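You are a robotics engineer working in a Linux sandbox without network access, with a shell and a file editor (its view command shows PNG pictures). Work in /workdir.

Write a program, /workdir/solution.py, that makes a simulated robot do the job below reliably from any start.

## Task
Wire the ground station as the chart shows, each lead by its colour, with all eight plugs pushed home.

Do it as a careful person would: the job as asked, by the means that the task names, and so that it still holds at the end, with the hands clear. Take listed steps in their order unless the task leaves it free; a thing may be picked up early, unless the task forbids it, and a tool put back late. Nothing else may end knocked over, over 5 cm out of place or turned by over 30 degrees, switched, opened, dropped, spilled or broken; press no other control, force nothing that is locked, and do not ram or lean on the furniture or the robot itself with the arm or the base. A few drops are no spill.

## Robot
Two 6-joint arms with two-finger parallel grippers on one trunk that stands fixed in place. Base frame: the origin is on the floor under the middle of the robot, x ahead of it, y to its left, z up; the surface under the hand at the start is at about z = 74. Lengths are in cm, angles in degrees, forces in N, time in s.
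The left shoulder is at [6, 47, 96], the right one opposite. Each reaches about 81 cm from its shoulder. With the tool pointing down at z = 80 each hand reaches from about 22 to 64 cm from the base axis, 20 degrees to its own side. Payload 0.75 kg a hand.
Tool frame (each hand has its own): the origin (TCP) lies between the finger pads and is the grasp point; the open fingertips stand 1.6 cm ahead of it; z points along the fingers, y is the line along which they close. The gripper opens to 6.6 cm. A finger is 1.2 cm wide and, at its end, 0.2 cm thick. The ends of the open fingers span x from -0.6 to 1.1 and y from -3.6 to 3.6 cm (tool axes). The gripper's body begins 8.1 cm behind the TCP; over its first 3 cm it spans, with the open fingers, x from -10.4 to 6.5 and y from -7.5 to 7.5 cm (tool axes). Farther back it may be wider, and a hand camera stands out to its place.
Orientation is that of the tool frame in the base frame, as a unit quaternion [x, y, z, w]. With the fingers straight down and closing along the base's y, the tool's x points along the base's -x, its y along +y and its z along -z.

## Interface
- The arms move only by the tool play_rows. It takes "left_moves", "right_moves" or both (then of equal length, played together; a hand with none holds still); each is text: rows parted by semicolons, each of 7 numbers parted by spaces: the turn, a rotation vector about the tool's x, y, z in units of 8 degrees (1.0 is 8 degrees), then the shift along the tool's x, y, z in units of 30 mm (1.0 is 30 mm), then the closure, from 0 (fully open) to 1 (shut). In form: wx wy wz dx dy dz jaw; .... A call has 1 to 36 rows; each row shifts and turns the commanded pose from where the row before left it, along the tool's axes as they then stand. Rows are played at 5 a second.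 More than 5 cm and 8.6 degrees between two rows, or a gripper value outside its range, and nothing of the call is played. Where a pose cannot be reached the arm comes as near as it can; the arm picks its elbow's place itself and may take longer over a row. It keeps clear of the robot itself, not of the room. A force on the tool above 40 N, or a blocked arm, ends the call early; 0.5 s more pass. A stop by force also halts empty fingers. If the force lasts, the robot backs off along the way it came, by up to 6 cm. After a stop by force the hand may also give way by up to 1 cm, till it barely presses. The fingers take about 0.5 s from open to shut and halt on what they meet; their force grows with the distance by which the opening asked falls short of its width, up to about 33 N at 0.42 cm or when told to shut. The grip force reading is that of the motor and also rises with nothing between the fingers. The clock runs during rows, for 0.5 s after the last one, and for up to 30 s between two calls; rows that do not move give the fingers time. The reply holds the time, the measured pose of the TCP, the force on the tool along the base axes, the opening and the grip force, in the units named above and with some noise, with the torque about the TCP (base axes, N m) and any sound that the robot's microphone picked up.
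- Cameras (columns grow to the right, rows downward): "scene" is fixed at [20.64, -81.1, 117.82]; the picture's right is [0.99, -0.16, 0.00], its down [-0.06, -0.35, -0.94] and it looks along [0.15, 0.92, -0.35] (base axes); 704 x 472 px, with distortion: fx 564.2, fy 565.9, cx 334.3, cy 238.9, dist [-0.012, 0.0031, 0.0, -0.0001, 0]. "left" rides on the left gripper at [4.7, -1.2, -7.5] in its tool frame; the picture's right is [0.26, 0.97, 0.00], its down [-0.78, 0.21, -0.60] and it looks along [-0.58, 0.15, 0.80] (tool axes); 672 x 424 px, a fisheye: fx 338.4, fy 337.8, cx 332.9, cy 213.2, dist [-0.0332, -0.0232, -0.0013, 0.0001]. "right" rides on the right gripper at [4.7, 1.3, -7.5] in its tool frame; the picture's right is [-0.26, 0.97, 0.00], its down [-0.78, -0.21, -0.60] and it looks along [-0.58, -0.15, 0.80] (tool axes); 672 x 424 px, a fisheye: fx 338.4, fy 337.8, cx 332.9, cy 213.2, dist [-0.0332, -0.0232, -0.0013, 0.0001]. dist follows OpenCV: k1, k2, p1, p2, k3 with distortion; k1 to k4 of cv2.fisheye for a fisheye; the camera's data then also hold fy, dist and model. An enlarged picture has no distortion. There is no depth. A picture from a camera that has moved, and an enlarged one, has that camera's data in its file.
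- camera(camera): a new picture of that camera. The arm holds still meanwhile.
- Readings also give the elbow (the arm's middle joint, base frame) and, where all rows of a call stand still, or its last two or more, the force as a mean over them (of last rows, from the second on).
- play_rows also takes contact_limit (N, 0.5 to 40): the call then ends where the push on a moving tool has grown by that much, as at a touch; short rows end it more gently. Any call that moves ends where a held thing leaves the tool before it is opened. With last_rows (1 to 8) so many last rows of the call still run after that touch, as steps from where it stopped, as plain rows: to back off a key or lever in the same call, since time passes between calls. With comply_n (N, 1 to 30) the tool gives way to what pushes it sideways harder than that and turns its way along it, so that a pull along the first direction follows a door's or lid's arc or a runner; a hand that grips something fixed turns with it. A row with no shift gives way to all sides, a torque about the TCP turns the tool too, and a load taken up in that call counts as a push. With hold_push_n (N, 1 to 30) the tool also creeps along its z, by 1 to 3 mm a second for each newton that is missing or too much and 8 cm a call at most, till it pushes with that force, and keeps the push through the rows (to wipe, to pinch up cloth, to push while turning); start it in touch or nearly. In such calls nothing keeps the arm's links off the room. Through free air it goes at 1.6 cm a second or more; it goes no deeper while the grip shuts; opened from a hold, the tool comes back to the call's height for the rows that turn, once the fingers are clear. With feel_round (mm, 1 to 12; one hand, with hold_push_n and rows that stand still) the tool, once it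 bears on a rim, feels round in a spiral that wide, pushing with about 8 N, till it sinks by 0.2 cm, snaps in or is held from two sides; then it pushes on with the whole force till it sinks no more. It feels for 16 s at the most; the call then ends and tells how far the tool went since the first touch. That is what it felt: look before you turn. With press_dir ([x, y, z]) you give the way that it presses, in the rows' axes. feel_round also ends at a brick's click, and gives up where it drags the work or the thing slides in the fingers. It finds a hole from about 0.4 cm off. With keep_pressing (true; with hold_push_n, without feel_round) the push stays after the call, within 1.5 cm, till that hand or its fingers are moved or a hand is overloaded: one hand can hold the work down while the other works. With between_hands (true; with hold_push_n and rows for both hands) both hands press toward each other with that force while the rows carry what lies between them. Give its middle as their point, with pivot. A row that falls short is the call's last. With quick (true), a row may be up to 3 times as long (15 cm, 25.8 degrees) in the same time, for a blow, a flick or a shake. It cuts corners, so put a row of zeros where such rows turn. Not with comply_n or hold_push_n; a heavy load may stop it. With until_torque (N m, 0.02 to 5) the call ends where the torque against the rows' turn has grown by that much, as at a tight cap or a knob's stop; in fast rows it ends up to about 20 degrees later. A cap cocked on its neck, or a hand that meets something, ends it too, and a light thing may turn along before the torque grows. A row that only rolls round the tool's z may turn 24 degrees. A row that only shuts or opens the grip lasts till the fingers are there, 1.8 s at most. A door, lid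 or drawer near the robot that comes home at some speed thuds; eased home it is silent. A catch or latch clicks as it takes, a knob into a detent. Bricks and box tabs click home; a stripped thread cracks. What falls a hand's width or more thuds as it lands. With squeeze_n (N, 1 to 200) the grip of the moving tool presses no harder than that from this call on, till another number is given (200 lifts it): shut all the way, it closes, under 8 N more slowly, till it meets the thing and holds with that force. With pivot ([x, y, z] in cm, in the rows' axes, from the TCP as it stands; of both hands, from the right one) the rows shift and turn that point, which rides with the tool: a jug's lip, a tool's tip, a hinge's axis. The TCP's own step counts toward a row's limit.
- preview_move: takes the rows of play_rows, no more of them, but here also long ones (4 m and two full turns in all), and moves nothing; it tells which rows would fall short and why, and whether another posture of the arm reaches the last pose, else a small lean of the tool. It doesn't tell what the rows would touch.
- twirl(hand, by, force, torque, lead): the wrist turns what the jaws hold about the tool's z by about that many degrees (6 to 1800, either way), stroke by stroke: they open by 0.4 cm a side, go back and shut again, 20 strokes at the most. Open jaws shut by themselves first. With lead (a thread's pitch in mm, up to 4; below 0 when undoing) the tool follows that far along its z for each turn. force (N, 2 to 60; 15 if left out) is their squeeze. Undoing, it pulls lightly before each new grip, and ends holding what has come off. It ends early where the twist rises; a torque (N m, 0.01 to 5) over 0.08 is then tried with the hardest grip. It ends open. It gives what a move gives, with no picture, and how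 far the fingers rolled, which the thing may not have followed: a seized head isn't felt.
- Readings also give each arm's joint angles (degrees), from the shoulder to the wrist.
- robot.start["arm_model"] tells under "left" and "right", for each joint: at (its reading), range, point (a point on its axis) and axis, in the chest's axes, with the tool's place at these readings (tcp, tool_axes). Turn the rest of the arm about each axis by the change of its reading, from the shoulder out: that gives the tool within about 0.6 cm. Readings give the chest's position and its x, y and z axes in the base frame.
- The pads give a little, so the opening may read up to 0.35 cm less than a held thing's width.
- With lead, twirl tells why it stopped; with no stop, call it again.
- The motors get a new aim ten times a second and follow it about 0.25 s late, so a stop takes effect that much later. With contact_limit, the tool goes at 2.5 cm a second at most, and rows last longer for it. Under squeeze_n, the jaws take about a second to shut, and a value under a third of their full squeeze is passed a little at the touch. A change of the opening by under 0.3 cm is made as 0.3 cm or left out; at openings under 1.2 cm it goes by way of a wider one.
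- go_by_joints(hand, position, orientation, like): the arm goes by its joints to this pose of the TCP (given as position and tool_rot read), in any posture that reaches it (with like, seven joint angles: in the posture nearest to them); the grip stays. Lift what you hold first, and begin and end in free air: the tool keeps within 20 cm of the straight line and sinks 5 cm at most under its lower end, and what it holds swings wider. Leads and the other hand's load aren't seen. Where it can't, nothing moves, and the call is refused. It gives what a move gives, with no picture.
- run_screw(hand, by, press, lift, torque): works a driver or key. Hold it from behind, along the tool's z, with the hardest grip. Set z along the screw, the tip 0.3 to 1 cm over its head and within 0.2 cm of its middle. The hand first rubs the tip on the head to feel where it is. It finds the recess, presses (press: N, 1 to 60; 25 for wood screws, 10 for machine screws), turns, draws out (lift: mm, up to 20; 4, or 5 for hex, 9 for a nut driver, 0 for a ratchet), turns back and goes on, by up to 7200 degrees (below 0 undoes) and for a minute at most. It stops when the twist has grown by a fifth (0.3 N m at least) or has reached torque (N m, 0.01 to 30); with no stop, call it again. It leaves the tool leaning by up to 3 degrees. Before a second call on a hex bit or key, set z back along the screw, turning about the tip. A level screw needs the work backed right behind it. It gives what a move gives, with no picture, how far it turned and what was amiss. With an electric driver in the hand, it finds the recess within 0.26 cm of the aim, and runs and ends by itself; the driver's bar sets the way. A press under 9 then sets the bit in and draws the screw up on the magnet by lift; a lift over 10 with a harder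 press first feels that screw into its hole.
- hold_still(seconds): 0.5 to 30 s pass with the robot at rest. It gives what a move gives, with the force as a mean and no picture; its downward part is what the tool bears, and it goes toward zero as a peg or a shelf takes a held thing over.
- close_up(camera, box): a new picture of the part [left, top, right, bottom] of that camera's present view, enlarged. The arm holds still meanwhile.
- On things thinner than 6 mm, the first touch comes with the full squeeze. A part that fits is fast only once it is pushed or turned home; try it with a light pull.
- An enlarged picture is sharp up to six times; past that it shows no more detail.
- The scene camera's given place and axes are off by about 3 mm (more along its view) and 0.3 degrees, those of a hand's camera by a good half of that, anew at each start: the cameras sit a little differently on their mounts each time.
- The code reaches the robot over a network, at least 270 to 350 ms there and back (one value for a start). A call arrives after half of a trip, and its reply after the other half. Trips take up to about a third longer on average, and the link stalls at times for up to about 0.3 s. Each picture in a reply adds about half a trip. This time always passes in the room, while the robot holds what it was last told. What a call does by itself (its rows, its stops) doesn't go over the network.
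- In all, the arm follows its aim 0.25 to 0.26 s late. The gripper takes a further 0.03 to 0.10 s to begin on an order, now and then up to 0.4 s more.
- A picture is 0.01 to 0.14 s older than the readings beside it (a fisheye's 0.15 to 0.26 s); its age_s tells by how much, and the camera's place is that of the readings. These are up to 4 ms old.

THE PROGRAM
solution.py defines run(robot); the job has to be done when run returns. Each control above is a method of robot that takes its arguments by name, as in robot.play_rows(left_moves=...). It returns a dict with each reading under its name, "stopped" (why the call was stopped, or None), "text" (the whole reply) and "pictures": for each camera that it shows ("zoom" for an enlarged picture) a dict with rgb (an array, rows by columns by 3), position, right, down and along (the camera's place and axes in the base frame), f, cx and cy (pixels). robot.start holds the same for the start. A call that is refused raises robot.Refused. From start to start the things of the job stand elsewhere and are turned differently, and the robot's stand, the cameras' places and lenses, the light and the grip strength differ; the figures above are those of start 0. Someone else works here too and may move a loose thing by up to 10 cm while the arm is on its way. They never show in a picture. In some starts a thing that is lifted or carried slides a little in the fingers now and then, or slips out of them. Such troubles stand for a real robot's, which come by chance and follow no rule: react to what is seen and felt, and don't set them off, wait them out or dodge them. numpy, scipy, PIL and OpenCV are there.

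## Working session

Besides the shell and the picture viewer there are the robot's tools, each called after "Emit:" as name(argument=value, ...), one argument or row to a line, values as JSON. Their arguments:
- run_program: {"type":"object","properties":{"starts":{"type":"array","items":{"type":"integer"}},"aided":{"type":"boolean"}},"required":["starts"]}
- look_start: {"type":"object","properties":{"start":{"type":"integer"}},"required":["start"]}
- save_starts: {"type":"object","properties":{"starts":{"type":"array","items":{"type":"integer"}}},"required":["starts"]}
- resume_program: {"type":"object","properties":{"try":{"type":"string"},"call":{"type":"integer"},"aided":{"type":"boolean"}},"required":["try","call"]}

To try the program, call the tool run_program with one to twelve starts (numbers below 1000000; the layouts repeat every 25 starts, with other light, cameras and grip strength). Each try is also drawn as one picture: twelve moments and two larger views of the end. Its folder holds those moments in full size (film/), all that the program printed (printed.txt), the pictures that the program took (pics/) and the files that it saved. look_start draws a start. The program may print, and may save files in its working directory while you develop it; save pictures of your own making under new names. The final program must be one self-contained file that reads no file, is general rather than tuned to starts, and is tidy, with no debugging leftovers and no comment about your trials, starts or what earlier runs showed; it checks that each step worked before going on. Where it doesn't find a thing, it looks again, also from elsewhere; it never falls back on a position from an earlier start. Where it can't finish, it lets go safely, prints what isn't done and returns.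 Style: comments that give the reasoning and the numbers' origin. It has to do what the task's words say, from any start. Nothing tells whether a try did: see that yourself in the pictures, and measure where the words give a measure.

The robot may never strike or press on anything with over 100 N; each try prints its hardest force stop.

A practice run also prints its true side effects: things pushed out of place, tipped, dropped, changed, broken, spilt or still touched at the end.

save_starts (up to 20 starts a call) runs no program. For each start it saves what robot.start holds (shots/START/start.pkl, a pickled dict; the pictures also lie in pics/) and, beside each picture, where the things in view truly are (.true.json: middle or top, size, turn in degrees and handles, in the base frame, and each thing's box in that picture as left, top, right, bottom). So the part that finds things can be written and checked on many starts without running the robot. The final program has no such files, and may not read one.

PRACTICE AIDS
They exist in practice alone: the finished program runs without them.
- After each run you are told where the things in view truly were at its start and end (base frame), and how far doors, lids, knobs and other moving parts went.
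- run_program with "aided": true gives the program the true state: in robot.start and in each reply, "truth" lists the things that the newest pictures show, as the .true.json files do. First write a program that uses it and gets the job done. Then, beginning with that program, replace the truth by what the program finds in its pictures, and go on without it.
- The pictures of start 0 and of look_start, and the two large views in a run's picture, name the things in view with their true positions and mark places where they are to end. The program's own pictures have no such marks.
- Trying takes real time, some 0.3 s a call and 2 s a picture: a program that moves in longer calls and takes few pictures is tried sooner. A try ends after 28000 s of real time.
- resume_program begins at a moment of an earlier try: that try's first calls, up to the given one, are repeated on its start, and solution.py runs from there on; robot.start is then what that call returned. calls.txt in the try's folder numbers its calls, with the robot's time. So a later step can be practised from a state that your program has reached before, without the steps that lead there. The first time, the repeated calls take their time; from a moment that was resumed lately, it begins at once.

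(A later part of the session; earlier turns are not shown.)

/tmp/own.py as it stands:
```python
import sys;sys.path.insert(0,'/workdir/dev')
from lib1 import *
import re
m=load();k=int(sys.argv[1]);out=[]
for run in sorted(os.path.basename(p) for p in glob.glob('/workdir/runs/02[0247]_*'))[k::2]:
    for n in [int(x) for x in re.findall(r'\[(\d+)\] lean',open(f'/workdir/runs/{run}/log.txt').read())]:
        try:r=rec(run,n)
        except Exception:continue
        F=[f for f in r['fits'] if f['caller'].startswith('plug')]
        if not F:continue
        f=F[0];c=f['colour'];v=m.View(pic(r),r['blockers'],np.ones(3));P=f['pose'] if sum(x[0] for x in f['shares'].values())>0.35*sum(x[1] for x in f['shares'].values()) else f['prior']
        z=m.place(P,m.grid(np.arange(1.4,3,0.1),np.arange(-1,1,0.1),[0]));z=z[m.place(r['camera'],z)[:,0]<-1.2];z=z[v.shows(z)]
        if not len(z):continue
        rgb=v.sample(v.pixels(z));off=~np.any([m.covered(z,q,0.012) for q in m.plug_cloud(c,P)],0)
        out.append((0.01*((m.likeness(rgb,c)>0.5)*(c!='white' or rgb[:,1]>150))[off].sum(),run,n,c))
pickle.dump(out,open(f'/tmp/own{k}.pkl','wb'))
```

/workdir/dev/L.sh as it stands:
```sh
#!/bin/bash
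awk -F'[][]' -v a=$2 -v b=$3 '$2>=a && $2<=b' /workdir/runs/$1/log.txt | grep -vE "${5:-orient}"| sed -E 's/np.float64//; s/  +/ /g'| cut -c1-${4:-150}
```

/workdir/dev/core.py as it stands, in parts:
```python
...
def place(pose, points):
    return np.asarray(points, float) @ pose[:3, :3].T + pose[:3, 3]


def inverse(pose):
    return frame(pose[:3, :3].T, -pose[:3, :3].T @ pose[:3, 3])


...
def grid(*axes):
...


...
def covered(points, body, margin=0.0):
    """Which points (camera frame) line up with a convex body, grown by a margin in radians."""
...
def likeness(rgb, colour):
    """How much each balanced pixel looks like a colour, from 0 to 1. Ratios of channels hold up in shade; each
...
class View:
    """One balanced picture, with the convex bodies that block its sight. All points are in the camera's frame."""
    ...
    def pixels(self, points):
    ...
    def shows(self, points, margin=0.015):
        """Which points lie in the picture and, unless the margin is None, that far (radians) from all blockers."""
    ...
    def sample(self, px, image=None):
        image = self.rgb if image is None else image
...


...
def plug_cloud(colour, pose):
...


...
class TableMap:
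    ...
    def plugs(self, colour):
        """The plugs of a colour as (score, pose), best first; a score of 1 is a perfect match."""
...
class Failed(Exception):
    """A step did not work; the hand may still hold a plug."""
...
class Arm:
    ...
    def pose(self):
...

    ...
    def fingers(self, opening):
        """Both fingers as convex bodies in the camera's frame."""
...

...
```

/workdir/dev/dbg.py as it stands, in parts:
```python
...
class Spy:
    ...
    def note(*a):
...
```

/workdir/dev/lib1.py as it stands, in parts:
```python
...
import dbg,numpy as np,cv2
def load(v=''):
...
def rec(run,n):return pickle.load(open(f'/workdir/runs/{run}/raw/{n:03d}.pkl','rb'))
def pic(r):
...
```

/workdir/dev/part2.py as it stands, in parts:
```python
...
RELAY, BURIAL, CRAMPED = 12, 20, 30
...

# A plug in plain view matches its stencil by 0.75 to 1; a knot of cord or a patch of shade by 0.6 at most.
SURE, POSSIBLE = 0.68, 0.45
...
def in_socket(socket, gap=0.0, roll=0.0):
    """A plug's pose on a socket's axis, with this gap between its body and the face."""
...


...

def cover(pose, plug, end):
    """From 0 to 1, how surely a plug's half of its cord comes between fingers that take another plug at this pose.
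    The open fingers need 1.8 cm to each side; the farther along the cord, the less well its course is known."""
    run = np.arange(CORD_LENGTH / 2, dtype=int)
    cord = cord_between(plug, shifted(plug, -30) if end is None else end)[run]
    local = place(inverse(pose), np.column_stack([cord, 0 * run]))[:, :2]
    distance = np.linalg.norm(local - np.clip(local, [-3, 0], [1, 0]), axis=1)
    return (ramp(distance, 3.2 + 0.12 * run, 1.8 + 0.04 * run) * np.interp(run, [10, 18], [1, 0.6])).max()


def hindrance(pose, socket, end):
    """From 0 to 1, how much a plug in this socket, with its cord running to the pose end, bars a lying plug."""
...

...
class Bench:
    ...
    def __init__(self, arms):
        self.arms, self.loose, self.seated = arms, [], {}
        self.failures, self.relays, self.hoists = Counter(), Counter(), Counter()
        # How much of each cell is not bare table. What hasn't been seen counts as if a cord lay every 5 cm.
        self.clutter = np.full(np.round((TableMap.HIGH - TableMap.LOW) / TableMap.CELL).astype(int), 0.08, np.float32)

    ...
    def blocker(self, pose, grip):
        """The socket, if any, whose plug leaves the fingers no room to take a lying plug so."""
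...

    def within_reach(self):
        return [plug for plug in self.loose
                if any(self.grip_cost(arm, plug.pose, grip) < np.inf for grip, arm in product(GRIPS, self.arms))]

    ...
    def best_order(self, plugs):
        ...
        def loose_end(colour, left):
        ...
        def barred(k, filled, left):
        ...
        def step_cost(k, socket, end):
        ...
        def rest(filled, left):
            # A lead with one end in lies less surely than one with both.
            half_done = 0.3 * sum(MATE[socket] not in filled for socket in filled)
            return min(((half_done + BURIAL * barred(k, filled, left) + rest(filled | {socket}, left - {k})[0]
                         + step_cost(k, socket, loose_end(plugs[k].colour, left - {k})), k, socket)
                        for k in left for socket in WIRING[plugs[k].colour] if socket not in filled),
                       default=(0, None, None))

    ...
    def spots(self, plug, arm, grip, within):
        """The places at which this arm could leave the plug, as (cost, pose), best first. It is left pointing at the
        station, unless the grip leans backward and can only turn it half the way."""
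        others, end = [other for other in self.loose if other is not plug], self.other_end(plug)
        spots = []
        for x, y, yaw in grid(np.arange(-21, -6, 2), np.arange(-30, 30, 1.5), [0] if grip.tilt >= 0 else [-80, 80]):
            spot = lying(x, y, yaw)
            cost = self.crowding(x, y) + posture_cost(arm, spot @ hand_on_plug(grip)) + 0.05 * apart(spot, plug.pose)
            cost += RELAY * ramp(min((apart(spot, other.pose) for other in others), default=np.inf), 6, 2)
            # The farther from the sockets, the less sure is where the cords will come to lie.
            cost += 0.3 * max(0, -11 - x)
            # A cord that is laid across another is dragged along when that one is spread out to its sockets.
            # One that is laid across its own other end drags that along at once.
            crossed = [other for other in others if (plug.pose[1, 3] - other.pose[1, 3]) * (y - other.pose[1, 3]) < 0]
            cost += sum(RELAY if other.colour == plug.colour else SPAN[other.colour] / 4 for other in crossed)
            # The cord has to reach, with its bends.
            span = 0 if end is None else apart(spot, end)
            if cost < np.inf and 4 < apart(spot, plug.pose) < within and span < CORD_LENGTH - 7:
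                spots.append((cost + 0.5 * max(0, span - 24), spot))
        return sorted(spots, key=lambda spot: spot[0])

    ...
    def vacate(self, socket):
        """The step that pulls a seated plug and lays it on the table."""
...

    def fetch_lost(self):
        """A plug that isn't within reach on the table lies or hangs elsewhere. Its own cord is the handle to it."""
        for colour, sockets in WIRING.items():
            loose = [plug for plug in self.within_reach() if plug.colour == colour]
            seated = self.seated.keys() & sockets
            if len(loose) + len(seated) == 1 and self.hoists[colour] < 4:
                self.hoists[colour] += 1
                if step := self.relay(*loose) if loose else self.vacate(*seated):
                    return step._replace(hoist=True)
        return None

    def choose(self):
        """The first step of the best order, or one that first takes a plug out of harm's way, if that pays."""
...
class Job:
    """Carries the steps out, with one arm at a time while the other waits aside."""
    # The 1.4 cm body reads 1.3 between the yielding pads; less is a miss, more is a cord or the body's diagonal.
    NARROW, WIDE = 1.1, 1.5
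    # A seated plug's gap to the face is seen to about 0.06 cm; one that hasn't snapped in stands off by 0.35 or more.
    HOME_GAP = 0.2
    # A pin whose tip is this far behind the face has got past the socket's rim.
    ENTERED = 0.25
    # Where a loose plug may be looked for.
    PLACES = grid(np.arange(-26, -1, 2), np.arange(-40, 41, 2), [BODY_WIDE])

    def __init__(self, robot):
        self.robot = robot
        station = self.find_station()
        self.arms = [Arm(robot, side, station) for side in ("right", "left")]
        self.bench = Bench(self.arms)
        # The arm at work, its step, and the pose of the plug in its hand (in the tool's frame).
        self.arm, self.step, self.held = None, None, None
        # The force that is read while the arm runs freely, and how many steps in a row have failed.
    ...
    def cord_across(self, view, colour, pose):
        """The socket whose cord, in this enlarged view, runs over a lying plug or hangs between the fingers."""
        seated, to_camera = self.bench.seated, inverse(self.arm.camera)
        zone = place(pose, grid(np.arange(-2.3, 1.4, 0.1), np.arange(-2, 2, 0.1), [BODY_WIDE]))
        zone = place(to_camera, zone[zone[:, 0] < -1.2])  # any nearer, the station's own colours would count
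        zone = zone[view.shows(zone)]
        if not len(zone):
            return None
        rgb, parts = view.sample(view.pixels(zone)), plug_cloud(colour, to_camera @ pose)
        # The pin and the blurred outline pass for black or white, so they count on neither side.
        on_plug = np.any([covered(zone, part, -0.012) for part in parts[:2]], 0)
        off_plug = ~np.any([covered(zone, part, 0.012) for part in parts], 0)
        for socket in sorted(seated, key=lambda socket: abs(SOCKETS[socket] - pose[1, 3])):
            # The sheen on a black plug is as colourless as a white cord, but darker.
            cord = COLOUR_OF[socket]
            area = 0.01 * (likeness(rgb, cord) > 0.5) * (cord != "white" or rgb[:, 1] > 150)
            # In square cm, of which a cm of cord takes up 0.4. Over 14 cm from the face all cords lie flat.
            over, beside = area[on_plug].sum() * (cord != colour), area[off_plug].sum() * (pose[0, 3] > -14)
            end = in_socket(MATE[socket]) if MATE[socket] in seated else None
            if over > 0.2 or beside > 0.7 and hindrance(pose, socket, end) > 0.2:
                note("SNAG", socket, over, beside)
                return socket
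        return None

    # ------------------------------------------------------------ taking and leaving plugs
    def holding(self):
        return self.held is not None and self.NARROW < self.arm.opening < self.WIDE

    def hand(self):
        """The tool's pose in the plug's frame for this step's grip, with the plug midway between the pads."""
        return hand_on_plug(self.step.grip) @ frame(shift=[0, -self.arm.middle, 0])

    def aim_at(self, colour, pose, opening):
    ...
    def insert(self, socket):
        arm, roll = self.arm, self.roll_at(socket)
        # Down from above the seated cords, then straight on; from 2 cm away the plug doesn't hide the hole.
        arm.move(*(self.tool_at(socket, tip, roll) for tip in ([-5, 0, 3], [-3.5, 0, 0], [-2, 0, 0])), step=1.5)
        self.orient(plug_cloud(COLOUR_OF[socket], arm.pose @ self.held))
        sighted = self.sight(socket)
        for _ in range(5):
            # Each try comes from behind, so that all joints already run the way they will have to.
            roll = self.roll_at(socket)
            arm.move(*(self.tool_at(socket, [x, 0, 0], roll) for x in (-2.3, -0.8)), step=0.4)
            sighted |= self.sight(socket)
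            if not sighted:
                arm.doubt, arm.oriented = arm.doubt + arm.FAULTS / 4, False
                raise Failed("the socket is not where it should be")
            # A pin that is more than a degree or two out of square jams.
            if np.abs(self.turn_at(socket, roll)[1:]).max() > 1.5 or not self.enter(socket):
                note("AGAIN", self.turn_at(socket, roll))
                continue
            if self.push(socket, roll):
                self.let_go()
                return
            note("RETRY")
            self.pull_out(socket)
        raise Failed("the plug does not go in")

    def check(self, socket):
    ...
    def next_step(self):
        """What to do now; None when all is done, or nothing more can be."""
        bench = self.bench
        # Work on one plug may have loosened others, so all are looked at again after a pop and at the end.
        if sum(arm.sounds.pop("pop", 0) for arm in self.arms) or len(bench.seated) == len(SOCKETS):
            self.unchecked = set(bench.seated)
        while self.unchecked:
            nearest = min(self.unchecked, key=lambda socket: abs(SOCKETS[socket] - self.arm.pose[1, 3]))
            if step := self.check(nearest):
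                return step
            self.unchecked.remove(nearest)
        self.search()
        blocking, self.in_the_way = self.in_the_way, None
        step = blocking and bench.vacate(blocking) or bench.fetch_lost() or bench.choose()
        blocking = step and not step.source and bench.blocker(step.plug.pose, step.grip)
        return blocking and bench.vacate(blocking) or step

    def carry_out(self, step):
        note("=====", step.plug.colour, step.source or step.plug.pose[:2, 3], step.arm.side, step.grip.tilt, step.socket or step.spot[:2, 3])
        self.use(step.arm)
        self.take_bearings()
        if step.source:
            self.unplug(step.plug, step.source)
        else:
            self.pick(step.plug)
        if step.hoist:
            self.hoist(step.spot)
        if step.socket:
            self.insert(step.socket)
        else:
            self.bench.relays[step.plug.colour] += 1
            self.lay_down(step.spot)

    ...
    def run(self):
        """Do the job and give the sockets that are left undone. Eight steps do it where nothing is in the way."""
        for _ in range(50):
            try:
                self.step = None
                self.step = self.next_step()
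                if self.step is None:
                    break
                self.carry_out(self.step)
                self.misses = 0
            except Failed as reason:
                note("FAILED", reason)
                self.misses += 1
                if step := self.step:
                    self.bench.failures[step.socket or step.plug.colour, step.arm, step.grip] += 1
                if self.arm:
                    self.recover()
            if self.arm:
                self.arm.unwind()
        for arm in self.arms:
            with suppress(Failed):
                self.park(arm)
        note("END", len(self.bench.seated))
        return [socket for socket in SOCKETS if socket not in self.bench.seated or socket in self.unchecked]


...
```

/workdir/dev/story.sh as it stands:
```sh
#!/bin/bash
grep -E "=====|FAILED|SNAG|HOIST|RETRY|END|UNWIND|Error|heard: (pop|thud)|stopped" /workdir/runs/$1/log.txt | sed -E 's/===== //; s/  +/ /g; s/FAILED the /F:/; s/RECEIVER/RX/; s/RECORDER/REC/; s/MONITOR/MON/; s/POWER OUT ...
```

View /workdir/pics/a.png

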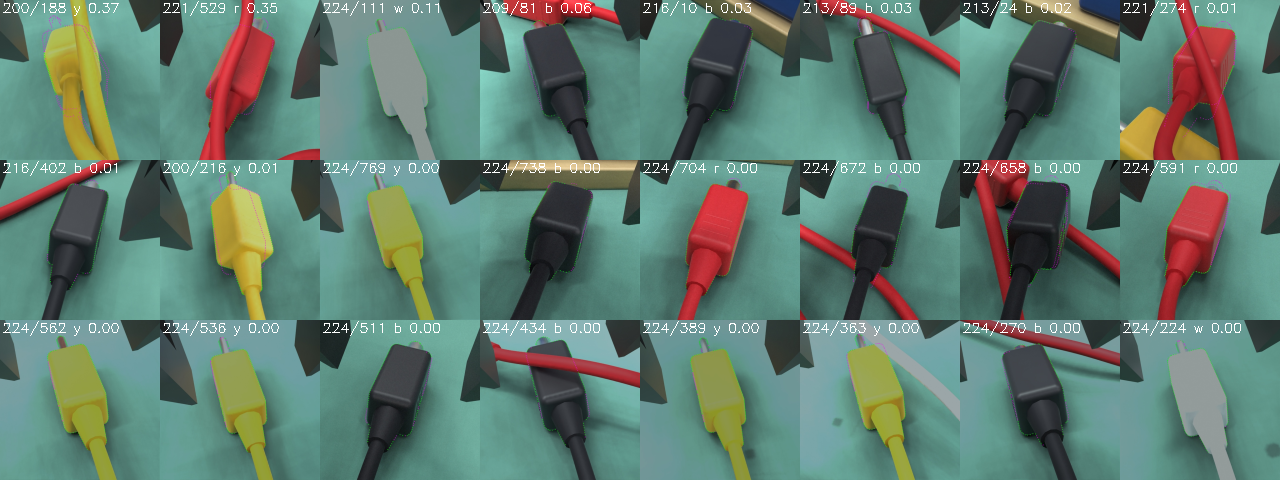

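```bash
cd /workdir; sed -i 's/np.arange(1.4,3,0.1),np.arange(-1,1,0.1)/np.arange(1.4,4,0.1),np.arange(-2,2,0.1)/' /tmp/own.py; python /tmp/own.py 0 & python /tmp/own.py 1; wait; python - <<'E'
import pickle
O=sorted(sum((pickle.load(open(f'/tmp/own{k}.pkl','rb')) for k in(0,1)),[]),reverse=True);print([(round(a,2),r[9:],n,c) for a,r,n,c in O[:10]])
E
dev/L.sh 027_start221 272 276 200; dev/story.sh 027_start221; dev/story.sh 027_start207;dev/story.sh 027_start216
```

```text
[(np.float64(1.88), '224', 111, 'white'), (np.float64(0.86), '202', 222, 'black'), (np.float64(0.8), '202', 311, 'black'), (np.float64(0.74), '221', 274, 'red'), (np.float64(0.73), '200', 188, 'yellow'), (np.float64(0.64), '202', 283, 'black'), (np.float64(0.58), '202', 269, 'black'), (np.float64(0.53), '200', 1000, 'black'), (np.float64(0.5), '221', 529, 'red'), (np.float64(0.5), '200', 326, 'black')]
[272] loose yellow(-12,13,90:0.48) red(-9,13,12:1.06) black(-12,24,66:1.18)
[274] plug [(24, 104), (1, 18), (0, 14)] [-0.15 -0.11 0.01 -3.5 0.23 -4.03]
[274] plug [(71, 107), (8, 8)] [ 0.03 -0.11 0.16 -8.73 15.75 -1.15]
[274] lean 16 0 0.0
[275] down [-6.3 6.4 3.1] [0.1 0.21 0.27]
[276] width 1.28
[3] white [ -4.5 -21.2] R15 REC AV OUT;[37] yellow [-9.5 -6.6] R25 [-15. 0.];[51] white [ -6.4 -13.9] R25 MON AV IN;[87] yellow [-15.1 -0.4] R25 REC AV IN;[121] black [-11.1 17.8] L25 [-17. 4.5];[138] red [-8. 13.7] L25 P B;[170] red [-9.7 2.7] R25 RX DC IN;[202] yellow [-7. 0.7] R35 RX AV OUT;[204] F:moved;[207] black [-15.9 4.1] R15 MON DC IN;[239] red RX DC IN R25 [-15. 10.5];[248] pop;[270] red [-8.8 13.2] L25 RX DC IN;[304] black [-12. 24.6] L25 P A;[306] F:moved;[306] yellow [-8.8 11.9] R25 RX AV OUT;[311] SNAG RX DC IN 0.0 0.75;[320] F:drag;[324] yellow [-7.6 7.4] L35 RX AV OUT;[329] SNAG RX DC IN 0.0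 1.94;[331] F:fingers missed the plug;[334] yellow [-7.7 7.4] L25 RX AV OUT;[338] SNAG RX DC IN 0.0 1.66;[338] FAILED a cord stays over the plug;[341] red RX DC IN L25 [-13. 9.];[349] pop;[358] yellow [-9.9 8.3] R15 RX AV OUT;[391] red [-13.6 11.5] L25 RX DC IN;[394] F:moved;[401] red P B L25 [-7. 18.];[410] pop;[412] HOIST [-12. 8. 41.];[421] black [-10.8 14.7] L25 [-13. 21.];[435] red [-15.7 6.9] R25 RX DC IN;[461] STOP force;[462] RETRY;[482] STOP force;[491] red RX DC IN R25 RECEIVER DC IN;[507] F:socket is not where it should be;[515] red [-11.3 9.1] L35 RX DC IN;[522] F:fingers missed the plug;[525] red [-11.9 8.9] L15 RX DC IN;[549] RETRY;[562] RETRY;[573] RETRY;[574] F:plug does not go in;[582] red [-17.1 9. ] R15 RX DC IN;[599] F:plug sits badly in the fingers;[607] red [-13.5 7.7] R35 RX DC IN;[642] red [-13.8 18.8] L25 P B;[645] F:moved;[645] red [-14.4 17.8] L15 P B;[678] black [-14.5 24.1] L15 P A;[740] END 8;
[5] black [-9.2 20.3] L25 P A;[39] black [-12.5 14. ] R25 [-15. 4.5];[54] red [-9.8 9.1] R35 P B;[87] red [-7.8 3.8] R25 RX DC IN;[118] yellow [ -7.6 -10.6] R0 [-11. -6.];[120] F:moved;[120] white [-15.8 -15.4] R15 [-21. -12.];[134] yellow [ -7.2 -10.2] R25 REC AV IN;[179] yellow REC AV IN R25 [ -7. -18.];[190] pop;[193] HOIST [-12. -6. 41.];[202] black [-13.8 4.3] R25 MON DC IN;[206] SNAG RX DC IN 0.30 0.83;[214] F:drag;[216] black [-9. 1.9] R15 MON DC IN;[220] SNAG RX DC IN 0.39 0.61;[222] STOP force;[222] FAILED STOP force;[225] black [-9.1 2. ] R35 MON DC IN;[237] F:socket is not where it should be;[241] pop;[249] red RX DC IN R25 RECEIVER DC IN;[255] F:socket is empty;[279] yellow [-3.6 0.1] R25 RX AV OUT;[315] yellow RX AV OUT R25 [-19. 4.5];[326] pop;[336] red [-3.7 3.2] R35 RX DC IN;[338] F:moved;[341] red [-6.7 2.7] R15 RX DC IN;[372] yellow [-19.5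 7.1] R25 RX AV OUT;[374] F:moved;[374] yellow [-17. 7.7] R15 RX AV OUT;[401] STOP force;[402] RETRY;[423] snap | STOP force;[431] black [-7.5 -0.8] R15 MON DC IN;[435] SNAG RX AV OUT 0.0 1.13;[435] FAILED a cord stays over the plug;[438] yellow RX AV OUT R15 [-11. -9.];[448] pop;[457] black [-6.8 -0.9] R25 MON DC IN;[461] SNAG RX DC IN 0.21 0.44;[469] F:drag;[471] yellow [-16.8 -3.5] R15 RX AV OUT;[505] black [-10.5 -3.1] R35 MON DC IN;[507] F:moved;[507] black [-8.5 -0.8] R25 MON DC IN;[538] yellow [ -6.9 -19.8] R25 REC AV IN;[572] white [-12.5 -21.2] R15 REC AV OUT;[603] white [-20.1 -11.7] R15 MON AV IN;[660] END 8;
[3] black [-3.1 16.5] L35 [-15. 6.];[32] red [-10.8 7.1] L25 P B;[65] black [-9.3 11.4] L25 [-19. 3.];[79] red [-11.6 2.5] L25 [-7. 9.];[93] yellow [-11.4 -11. ] R25 RX AV OUT;[127] white [-11.8 -16.6] R15 MON AV IN;[159] white [-11. -23.5] R25 REC AV OUT;[189] yellow [-11.3 -3.4] R15 REC AV IN;[220] black [-11.5 10.8] R25 MON DC IN;[253] red [-7. 9.1] L25 RX DC IN;[256] F:moved;[256] yellow RX AV OUT R25 [-7. 3.];[266] pop;[288] yellow REC AV IN R15 [ -9. -25.5];[300] pop;[302] HOIST [ -8. -16. 41.];[311] red P B L25 [-7. 27.];[324] pop;[326] HOIST [-16. 14. 41.];[335] red [-13.6 13.9] L15 RX DC IN;[361] STOP force;[362] RETRY;[398] black [-13.4 18.9] L25 P A;[430] red [-6.6 26.6] L25 P B;[466] yellow [-13.4 -14.9] R15 RX AV OUT;[499] yellow [-11.2 -21. ] R25 REC AV IN;[503] SNAG REC AV OUT 0.0 0.76;[511] F:drag;[513] yellow [-10.9 -18.3] R15 REC AV IN;[569] END 8;
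```

```bash
cd /workdir; for Z in "3.0 1.4" "3.6 1.2" "4.0 1.0"; do set -- $Z; sed -E "s/np.arange\(1.4,[0-9.]+,0.1\),np.arange\(-[0-9.]+,[0-9.]+,0.1\)/np.arange(1.4,$1,0.1),np.arange(-$2,$2,0.1)/" /tmp/own.py > /tmp/own2.py; python /tmp/own2.py 0 & python /tmp/own2.py 1; wait; python - <<'E'
import pickle
O=sorted(sum((pickle.load(open(f'/tmp/own{k}.pkl','rb')) for k in(0,1)),[]),reverse=True);print(*[f'{a:.2f}:{r[9:]}/{n}{c[0]}' for a,r,n,c in O[:9]])
E
done; python dev/pick.py 027_start221 421,435,437,439,444,447,462,491,493,507,517,519,527,529,536,584,586,599 330 4 
```

```text
0.44:221/274r 0.37:200/188y 0.35:221/529r 0.33:224/111w 0.23:209/81b 0.16:213/24b 0.16:200/1000b 0.16:200/10b 0.13:200/688b
0.70:200/188y 0.62:224/111w 0.50:221/529r 0.23:221/274r 0.22:209/81b 0.09:216/402b 0.08:221/425b 0.08:213/24b 0.07:216/10b
0.97:224/111w 0.72:200/188y 0.48:221/529r 0.14:216/402b 0.12:209/81b 0.03:216/10b 0.03:213/89b 0.03:202/222b 0.02:224/270b
```

View /workdir/pics/a.png

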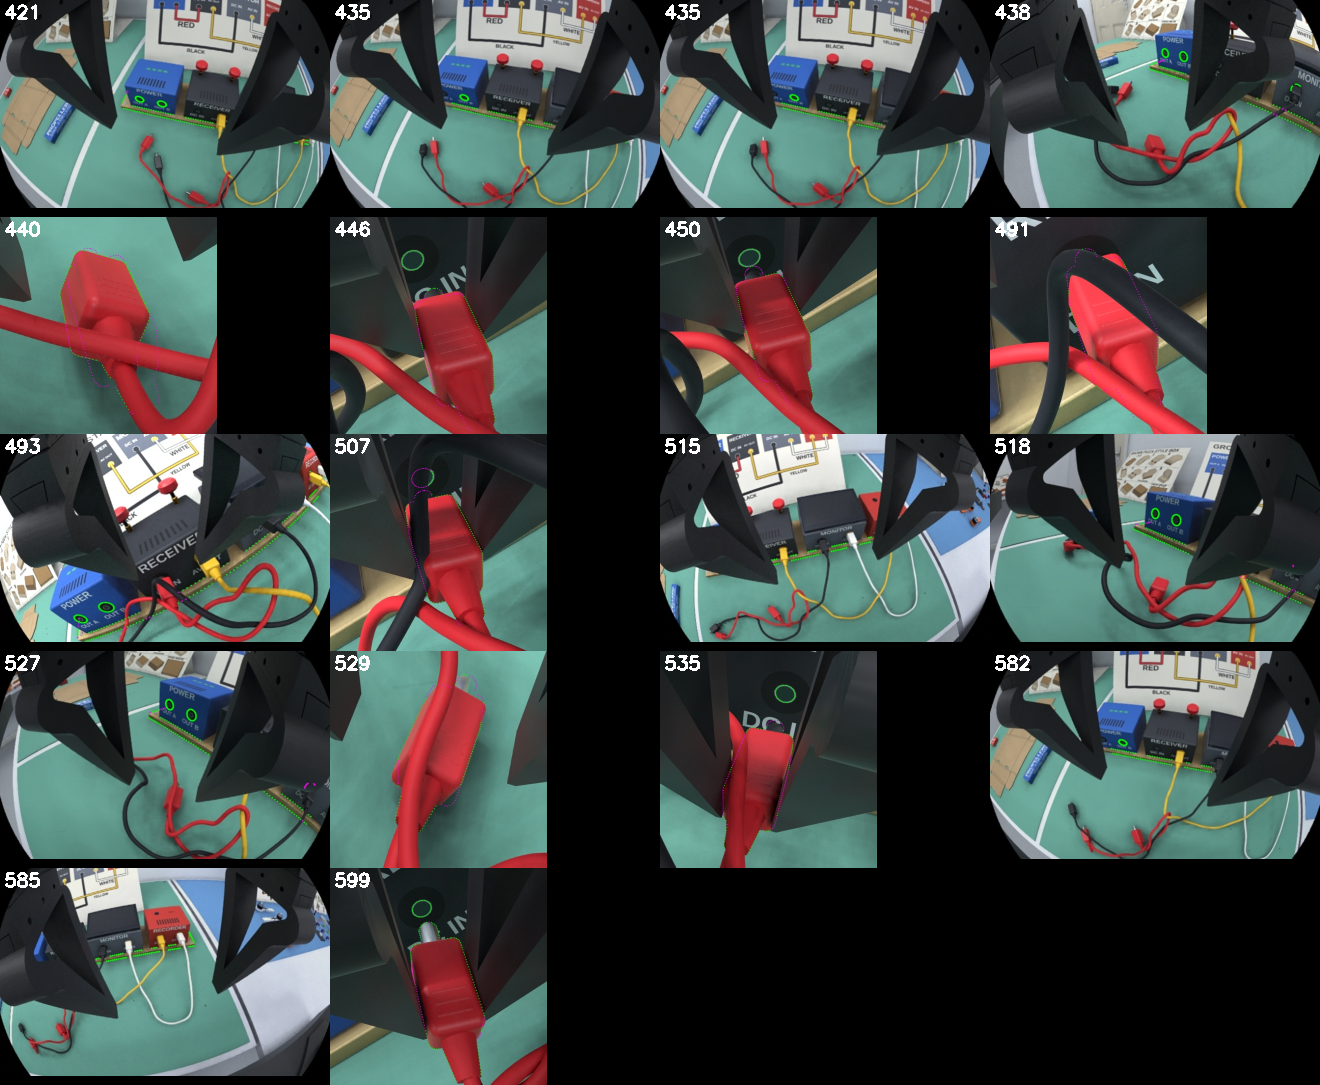

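```bash
cd /workdir; python - <<'E'
s=open('dev/part2.py').read()
def rep(a,b):
    global s
    assert s.count(a)==1,(s.count(a),a);s=s.replace(a,b)
# 1 crossing
rep('''            crossed = [other for other in others if (plug.pose[1, 3] - other.pose[1, 3]) * (y - other.pose[1, 3]) < 0]
''','''            crossed = [other for other in others if side_of(other.pose, plug.pose) != side_of(other.pose, spot)]
''')
rep('''def cover(pose, plug, end):''','''def side_of(plug, pose):
    """Whether a pose is to the left of a plug and of the cord that runs straight back from it."""
    return (pose[:3, 3] - plug[:3, 3]) @ plug[:3, 1] > 0


def cover(pose, plug, end):''')
# 2 own cord
rep('''        zone = place(pose, grid(np.arange(-2.3, 1.4, 0.1), np.arange(-2, 2, 0.1), [BODY_WIDE]))
        zone = place(to_camera, zone[zone[:, 0] < -1.2])  # any nearer, the station's own colours would count
        zone = zone[view.shows(zone)]
        if not len(zone):
            return None
''','''        local = grid(np.arange(-2.3, 3, 0.1), np.arange(-2, 2, 0.1), [BODY_WIDE / 2])
        zone = place(to_camera @ pose, local)
        usable = view.shows(zone) & (place(pose, local)[:, 0] < -1.2)  # any nearer, the station's colours would count
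        if not usable.any():
            return None
        zone, (along, across, _) = zone[usable], local[usable].T
''')
rep('''        for socket in sorted(seated, key=lambda socket: abs(SOCKETS[socket] - pose[1, 3])):
''','''        # The plug's own cord doesn't show against it, only where it goes on ahead.
        alongside, ahead = off_plug & (along < 1.4), off_plug & (along > 1.4) & (np.abs(across) < 1.4)
        for socket in sorted(seated, key=lambda socket: abs(SOCKETS[socket] - pose[1, 3])):
''')
rep('''            over, beside = area[on_plug].sum() * (cord != colour), area[off_plug].sum() * (pose[0, 3] > -14)
''','''            over, beside = area[ahead if cord == colour else on_plug].sum(), area[alongside].sum() * (pose[0, 3] > -14)
''')
s=s.replace("[BODY_WIDE / 2])\n        zone = place(to_camera @ pose, local)","[BODY_WIDE])\n        zone = place(to_camera @ pose, local)")
# 3 a cord before the mouth
rep('''# A plug in plain view matches''','''# The two sockets of the lead whose cord passes before a socket; none passes the outermost ones.
PASSING = {socket: frozenset(ends) for socket, ends in product(SOCKETS, WIRING.values())
           if min(map(SOCKETS.get, ends)) < SOCKETS[socket] < max(map(SOCKETS.get, ends))}

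# A plug in plain view matches''')
rep('''        self.failures, self.relays, self.hoists = Counter(), Counter(), Counter()
''','''        self.failures, self.relays, self.hoists, self.tries = Counter(), Counter(), Counter(), Counter()
''')
rep('''    def within_reach(self):''','''    def curtained(self, socket, filled):
        """A socket that has twice refused its plug is taken to have the passing lead's cord drawn across its mouth."""
        return self.tries[socket] >= 2 and socket in PASSING and PASSING[socket] <= set(filled)

    def obstacle(self, step):
        """The socket, if any, whose plug has to come out before this step."""
        if step.source:
            return None
        if self.tries[step.socket] == 2 and self.curtained(step.socket, self.seated):
            self.tries[step.socket] += 1
            return min(PASSING[step.socket], key=lambda end: abs(SOCKETS[end] - SOCKETS[step.socket]))
        return self.blocker(step.plug.pose, step.grip)

    def within_reach(self):''')
rep('''            return min(((half_done + BURIAL * barred(k, filled, left) + rest(filled | {socket}, left - {k})[0]
                         + step_cost(k, socket, loose_end(plugs[k].colour, left - {k})), k, socket)
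''','''            return min(((half_done + BURIAL * (barred(k, filled, left) + self.curtained(socket, filled))
                         + step_cost(k, socket, loose_end(plugs[k].colour, left - {k}))
                         + rest(filled | {socket}, left - {k})[0], k, socket)
''')
rep('''        if step.socket:
            self.insert(step.socket)
''','''        if step.socket:
            self.bench.tries[step.socket] += 1
            self.insert(step.socket)
''')
# 4 dead ends
rep('''    def fetch_lost(self):
        """A plug that isn't within reach on the table lies or hangs elsewhere. Its own cord is the handle to it."""
''','''    def fetch_lost(self, most):
        """A plug that isn't within reach on the table lies or hangs elsewhere. Its own cord is the handle to it,
        unless that has been tried most times already."""
''')
rep("self.hoists[colour] < 4:","self.hoists[colour] < most:")
rep('''        step = blocking and bench.vacate(blocking) or bench.fetch_lost() or bench.choose()
        blocking = step and not step.source and bench.blocker(step.plug.pose, step.grip)
''','''        # A lost plug is fetched before more cords can come down on it; if that doesn't help, when all else is done.
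        step = blocking and bench.vacate(blocking) or bench.fetch_lost(2) or bench.choose() or bench.fetch_lost(8)
        blocking = step and bench.obstacle(step)
''')
rep("for _ in range(50):","for _ in range(70):")
open('dev/part2.py','w').write(s)
E
grep -n "BODY_WIDE\])" dev/part2.py | head; git diff --no-index dev/part2_v10.py dev/part2.py | grep -A28 "def cord_across" | head -5; sed -n '/def cord_across/,/return None$/p' dev/part2.py | head -14
```

```text
380:    PLACES = grid(np.arange(-26, -1, 2), np.arange(-40, 41, 2), [BODY_WIDE])
534:        local = grid(np.arange(-2.3, 3, 0.1), np.arange(-2, 2, 0.1), [BODY_WIDE])
    def cord_across(self, view, colour, pose):
        """The socket whose cord, in this enlarged view, runs over a lying plug or hangs between the fingers."""
        seated, to_camera = self.bench.seated, inverse(self.arm.camera)
        local = grid(np.arange(-2.3, 3, 0.1), np.arange(-2, 2, 0.1), [BODY_WIDE])
        zone = place(to_camera @ pose, local)
        usable = view.shows(zone) & (place(pose, local)[:, 0] < -1.2)  # any nearer, the station's colours would count
        if not usable.any():
            return Nonebash: git: command not found
```

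```bash
cd /workdir; python - <<'E'
s=open('dev/part2.py').read()
def rep(a,b):
    global s
    assert s.count(a)==1,(s.count(a),a);s=s.replace(a,b)
rep('''            self.bench.tries[step.socket] += 1
''','')
s=s.replace('self.tries','self.refusals')
rep('''                arm.doubt, arm.oriented = arm.doubt + arm.FAULTS / 4, False
                raise Failed("the socket is not where it should be")
''','''                arm.doubt, arm.oriented = arm.doubt + arm.FAULTS / 4, False
                break
''')
rep('''        raise Failed("the plug does not go in")
''','''        self.bench.refusals[socket] += 1
        raise Failed("the plug does not go in" if sighted else "the socket is not where it should be")
''')
rep('''            self.refusals[step.socket] += 1
            return min(''','''            self.refusals[step.socket] += 1  # so that the lead makes way only once
            return min(''')
open('dev/part2.py','w').write(s)
E
cat > /tmp/own3.py <<'E'
import sys;sys.path.insert(0,'/workdir/dev')
from lib1 import *
import re,types
A,m=load('_v10'),load();k=int(sys.argv[1])
for run in sorted(os.path.basename(p) for p in glob.glob('/workdir/runs/02[47]_*'))[k::2]:
    for n in [int(x) for x in re.findall(r'\[(\d+)\] (?:lean|SNAG)',open(f'/workdir/runs/{run}/log.txt').read())]:
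        try:r=rec(run,n)
        except Exception:continue
        F=[f for f in r['fits'] if f['caller'].startswith('plug')]
        if not F:continue
        sh=lambda f:sum(x[0] for x in f['shares'].values())/max(1,sum(x[1] for x in f['shares'].values()))
        f=max(F,key=sh);c=f['colour'];P=r['camera']@(f['pose'] if sh(f)>0.35 else f['prior']);res=[]
        for q in(A,m):
            j=q.Job.__new__(q.Job);j.arm=types.SimpleNamespace(camera=r['camera']);j.bench=types.SimpleNamespace(seated={q.WIRING[c][0]:0});L=[];q.note=lambda *a:L.append(a)
            v=q.View(pic(r),r['blockers'],np.ones(3));j.cord_across(v,c,P);res.append([np.round(x[2:],2) for x in L])
        if res[0] or res[1]:print(run,n,c,*res)
E
python /tmp/own3.py 0 & python /tmp/own3.py 1; wait
```

```text
027_start202 222 black [] [array([0.51, 0.34])]
027_start202 255 black [] [array([0.48, 0.24])]
027_start208 194 black [array([0.  , 0.74])] [array([0.52, 0.74])]
027_start224 111 white [] [array([1.31, 0.04])]
027_start224 738 black [] [array([1.29, 1.52])]
027_start200 10 black [] [array([0.44, 0.11])]
027_start200 188 yellow [] [array([0.61, 0.18])]
027_start213 24 black [array([0.  , 1.05])] [array([0.88, 1.05])]
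027_start216 10 black [] [array([1.41, 0.62])]
027_start221 274 red [] [array([0.46, 0.28])]
027_start221 425 black [] [array([0.27, 0.01])]
027_start221 529 red [] [array([0.45, 0.  ])]
```

```bash
cd /workdir; python - <<'E'
s=open('dev/part2.py').read()
a=s.index('    def cord_across(');b=s.index('    # ------------------------------------------------------------ taking and leaving')
s=s[:a]+'''    def cord_across(self, view, colour, pose):
        """The socket whose cord, in this enlarged view, runs over a lying plug or hangs between the fingers."""
        seated, to_camera = self.bench.seated, inverse(self.arm.camera)
        parts = plug_cloud(colour, to_camera @ pose)

        def areas(cord, along, across, height):
            """How many square cm of a zone round the plug have this cord's colour, on the plug and off it."""
            zone = place(pose, grid(np.arange(*along, 0.1), np.arange(-across, across, 0.1), [height]))
            zone = place(to_camera, zone[zone[:, 0] < -1.2])  # any nearer, the station's own colours would count
            zone = zone[view.shows(zone)]
            if not len(zone):
                return 0.0, 0.0
            # The sheen on a black plug is as colourless as a white cord, but darker.
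            rgb = view.sample(view.pixels(zone))
            area = 0.01 * (likeness(rgb, cord) > 0.5) * (cord != "white" or rgb[:, 1] > 150)
            # The pin and the blurred outline pass for black or white, so they count on neither side.
            on_plug = np.any([covered(zone, part, -0.012) for part in parts[:2]], 0)
            return area[on_plug].sum(), area[~np.any([covered(zone, part, 0.012) for part in parts], 0)].sum()

        for socket in sorted(seated, key=lambda socket: abs(SOCKETS[socket] - pose[1, 3])):
            over, beside = areas(COLOUR_OF[socket], (-2.3, 1.4), 2, BODY_WIDE)
            if COLOUR_OF[socket] == colour:
                # The plug's own cord doesn't show against it, only where it goes on ahead.
                over = areas(colour, (1.4, 3), 1.4, 0)[1]
            # A cm of cord takes up 0.4 square cm. Over 14 cm from the face all cords lie flat.
            end = in_socket(MATE[socket]) if MATE[socket] in seated else None
            if over > 0.25 or beside > 0.7 and pose[0, 3] > -14 and hindrance(pose, socket, end) > 0.2:
                note("SNAG", socket, over, beside)
                return socket
        return None

'''+s[b:]
s=s.replace("over > 0.25 or","over > 0.2 or")
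open('dev/part2.py','w').write(s)
E
python /tmp/own3.py 0 & python /tmp/own3.py 1; wait; python dev/mock.py 1 0 3 & python dev/mock.py 3 0.07 25; wait
```

```text
027_start208 194 black [array([0.  , 0.74])] [array([0.07, 0.74])]
027_start224 111 white [] [array([0.33, 0.04])]
027_start200 188 yellow [] [array([0.37, 0.18])]
027_start209 81 black [] [array([0.23, 0.21])]
027_start213 24 black [array([0.  , 1.05])] [array([0.16, 1.05])]
027_start221 529 red [] [array([0.35, 0.  ])]
[199] ===== black [-15.   6.] right 15 MONITOR DC IN
[225] ===== black [-6.94 21.55] left 15 POWER OUT A
[276] END 8
[3] ===== black [-10.7   20.41] left 15 POWER OUT A
[33] ===== black [-14.57  14.39] left 25 [-11.  27.]
[47] ===== red [-6.65  8.52] left 25 POWER OUT B
[75] ===== red [-4.42  1.73] right 25 RECEIVER DC IN
[119] ===== red RECEIVER DC IN right 25 RECEIVER DC IN
[148] ===== yellow [ -5.57 -10.87] right 25 RECEIVER AV OUT
[186] ===== black POWER OUT A left 15 [-15.  21.]
[191] FAILED mock stop
[209] ===== white [-11.74 -16.  ] right 25 MONITOR AV IN
[239] ===== yellow [-6.29 -3.68] right 25 RECORDER AV IN
[270] ===== black [-11.  27.] left 25 MONITOR DC IN
[307] ===== yellow RECEIVER AV OUT right 25 RECEIVER AV OUT
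[349] ===== black [-10.7   20.41] left 25 MONITOR DC IN
[376] ===== white [-13.51 -23.01] right 15 RECORDER AV OUT
[426] END 8
```

```bash
cd /workdir; cp dev/part1.py dev/part1_v11.py; cp dev/part2.py dev/part2_v11.py; cp dev/wrapper.py solution.py; cat solution.py; df -h /workdir | tail -1; du -sh runs
```

```text
import sys; sys.path.insert(0,'/workdir/dev')
import dbg
def run(robot): dbg.run(robot)
/dev/vda        252G   14G   68G  17% /
11G	runs
```

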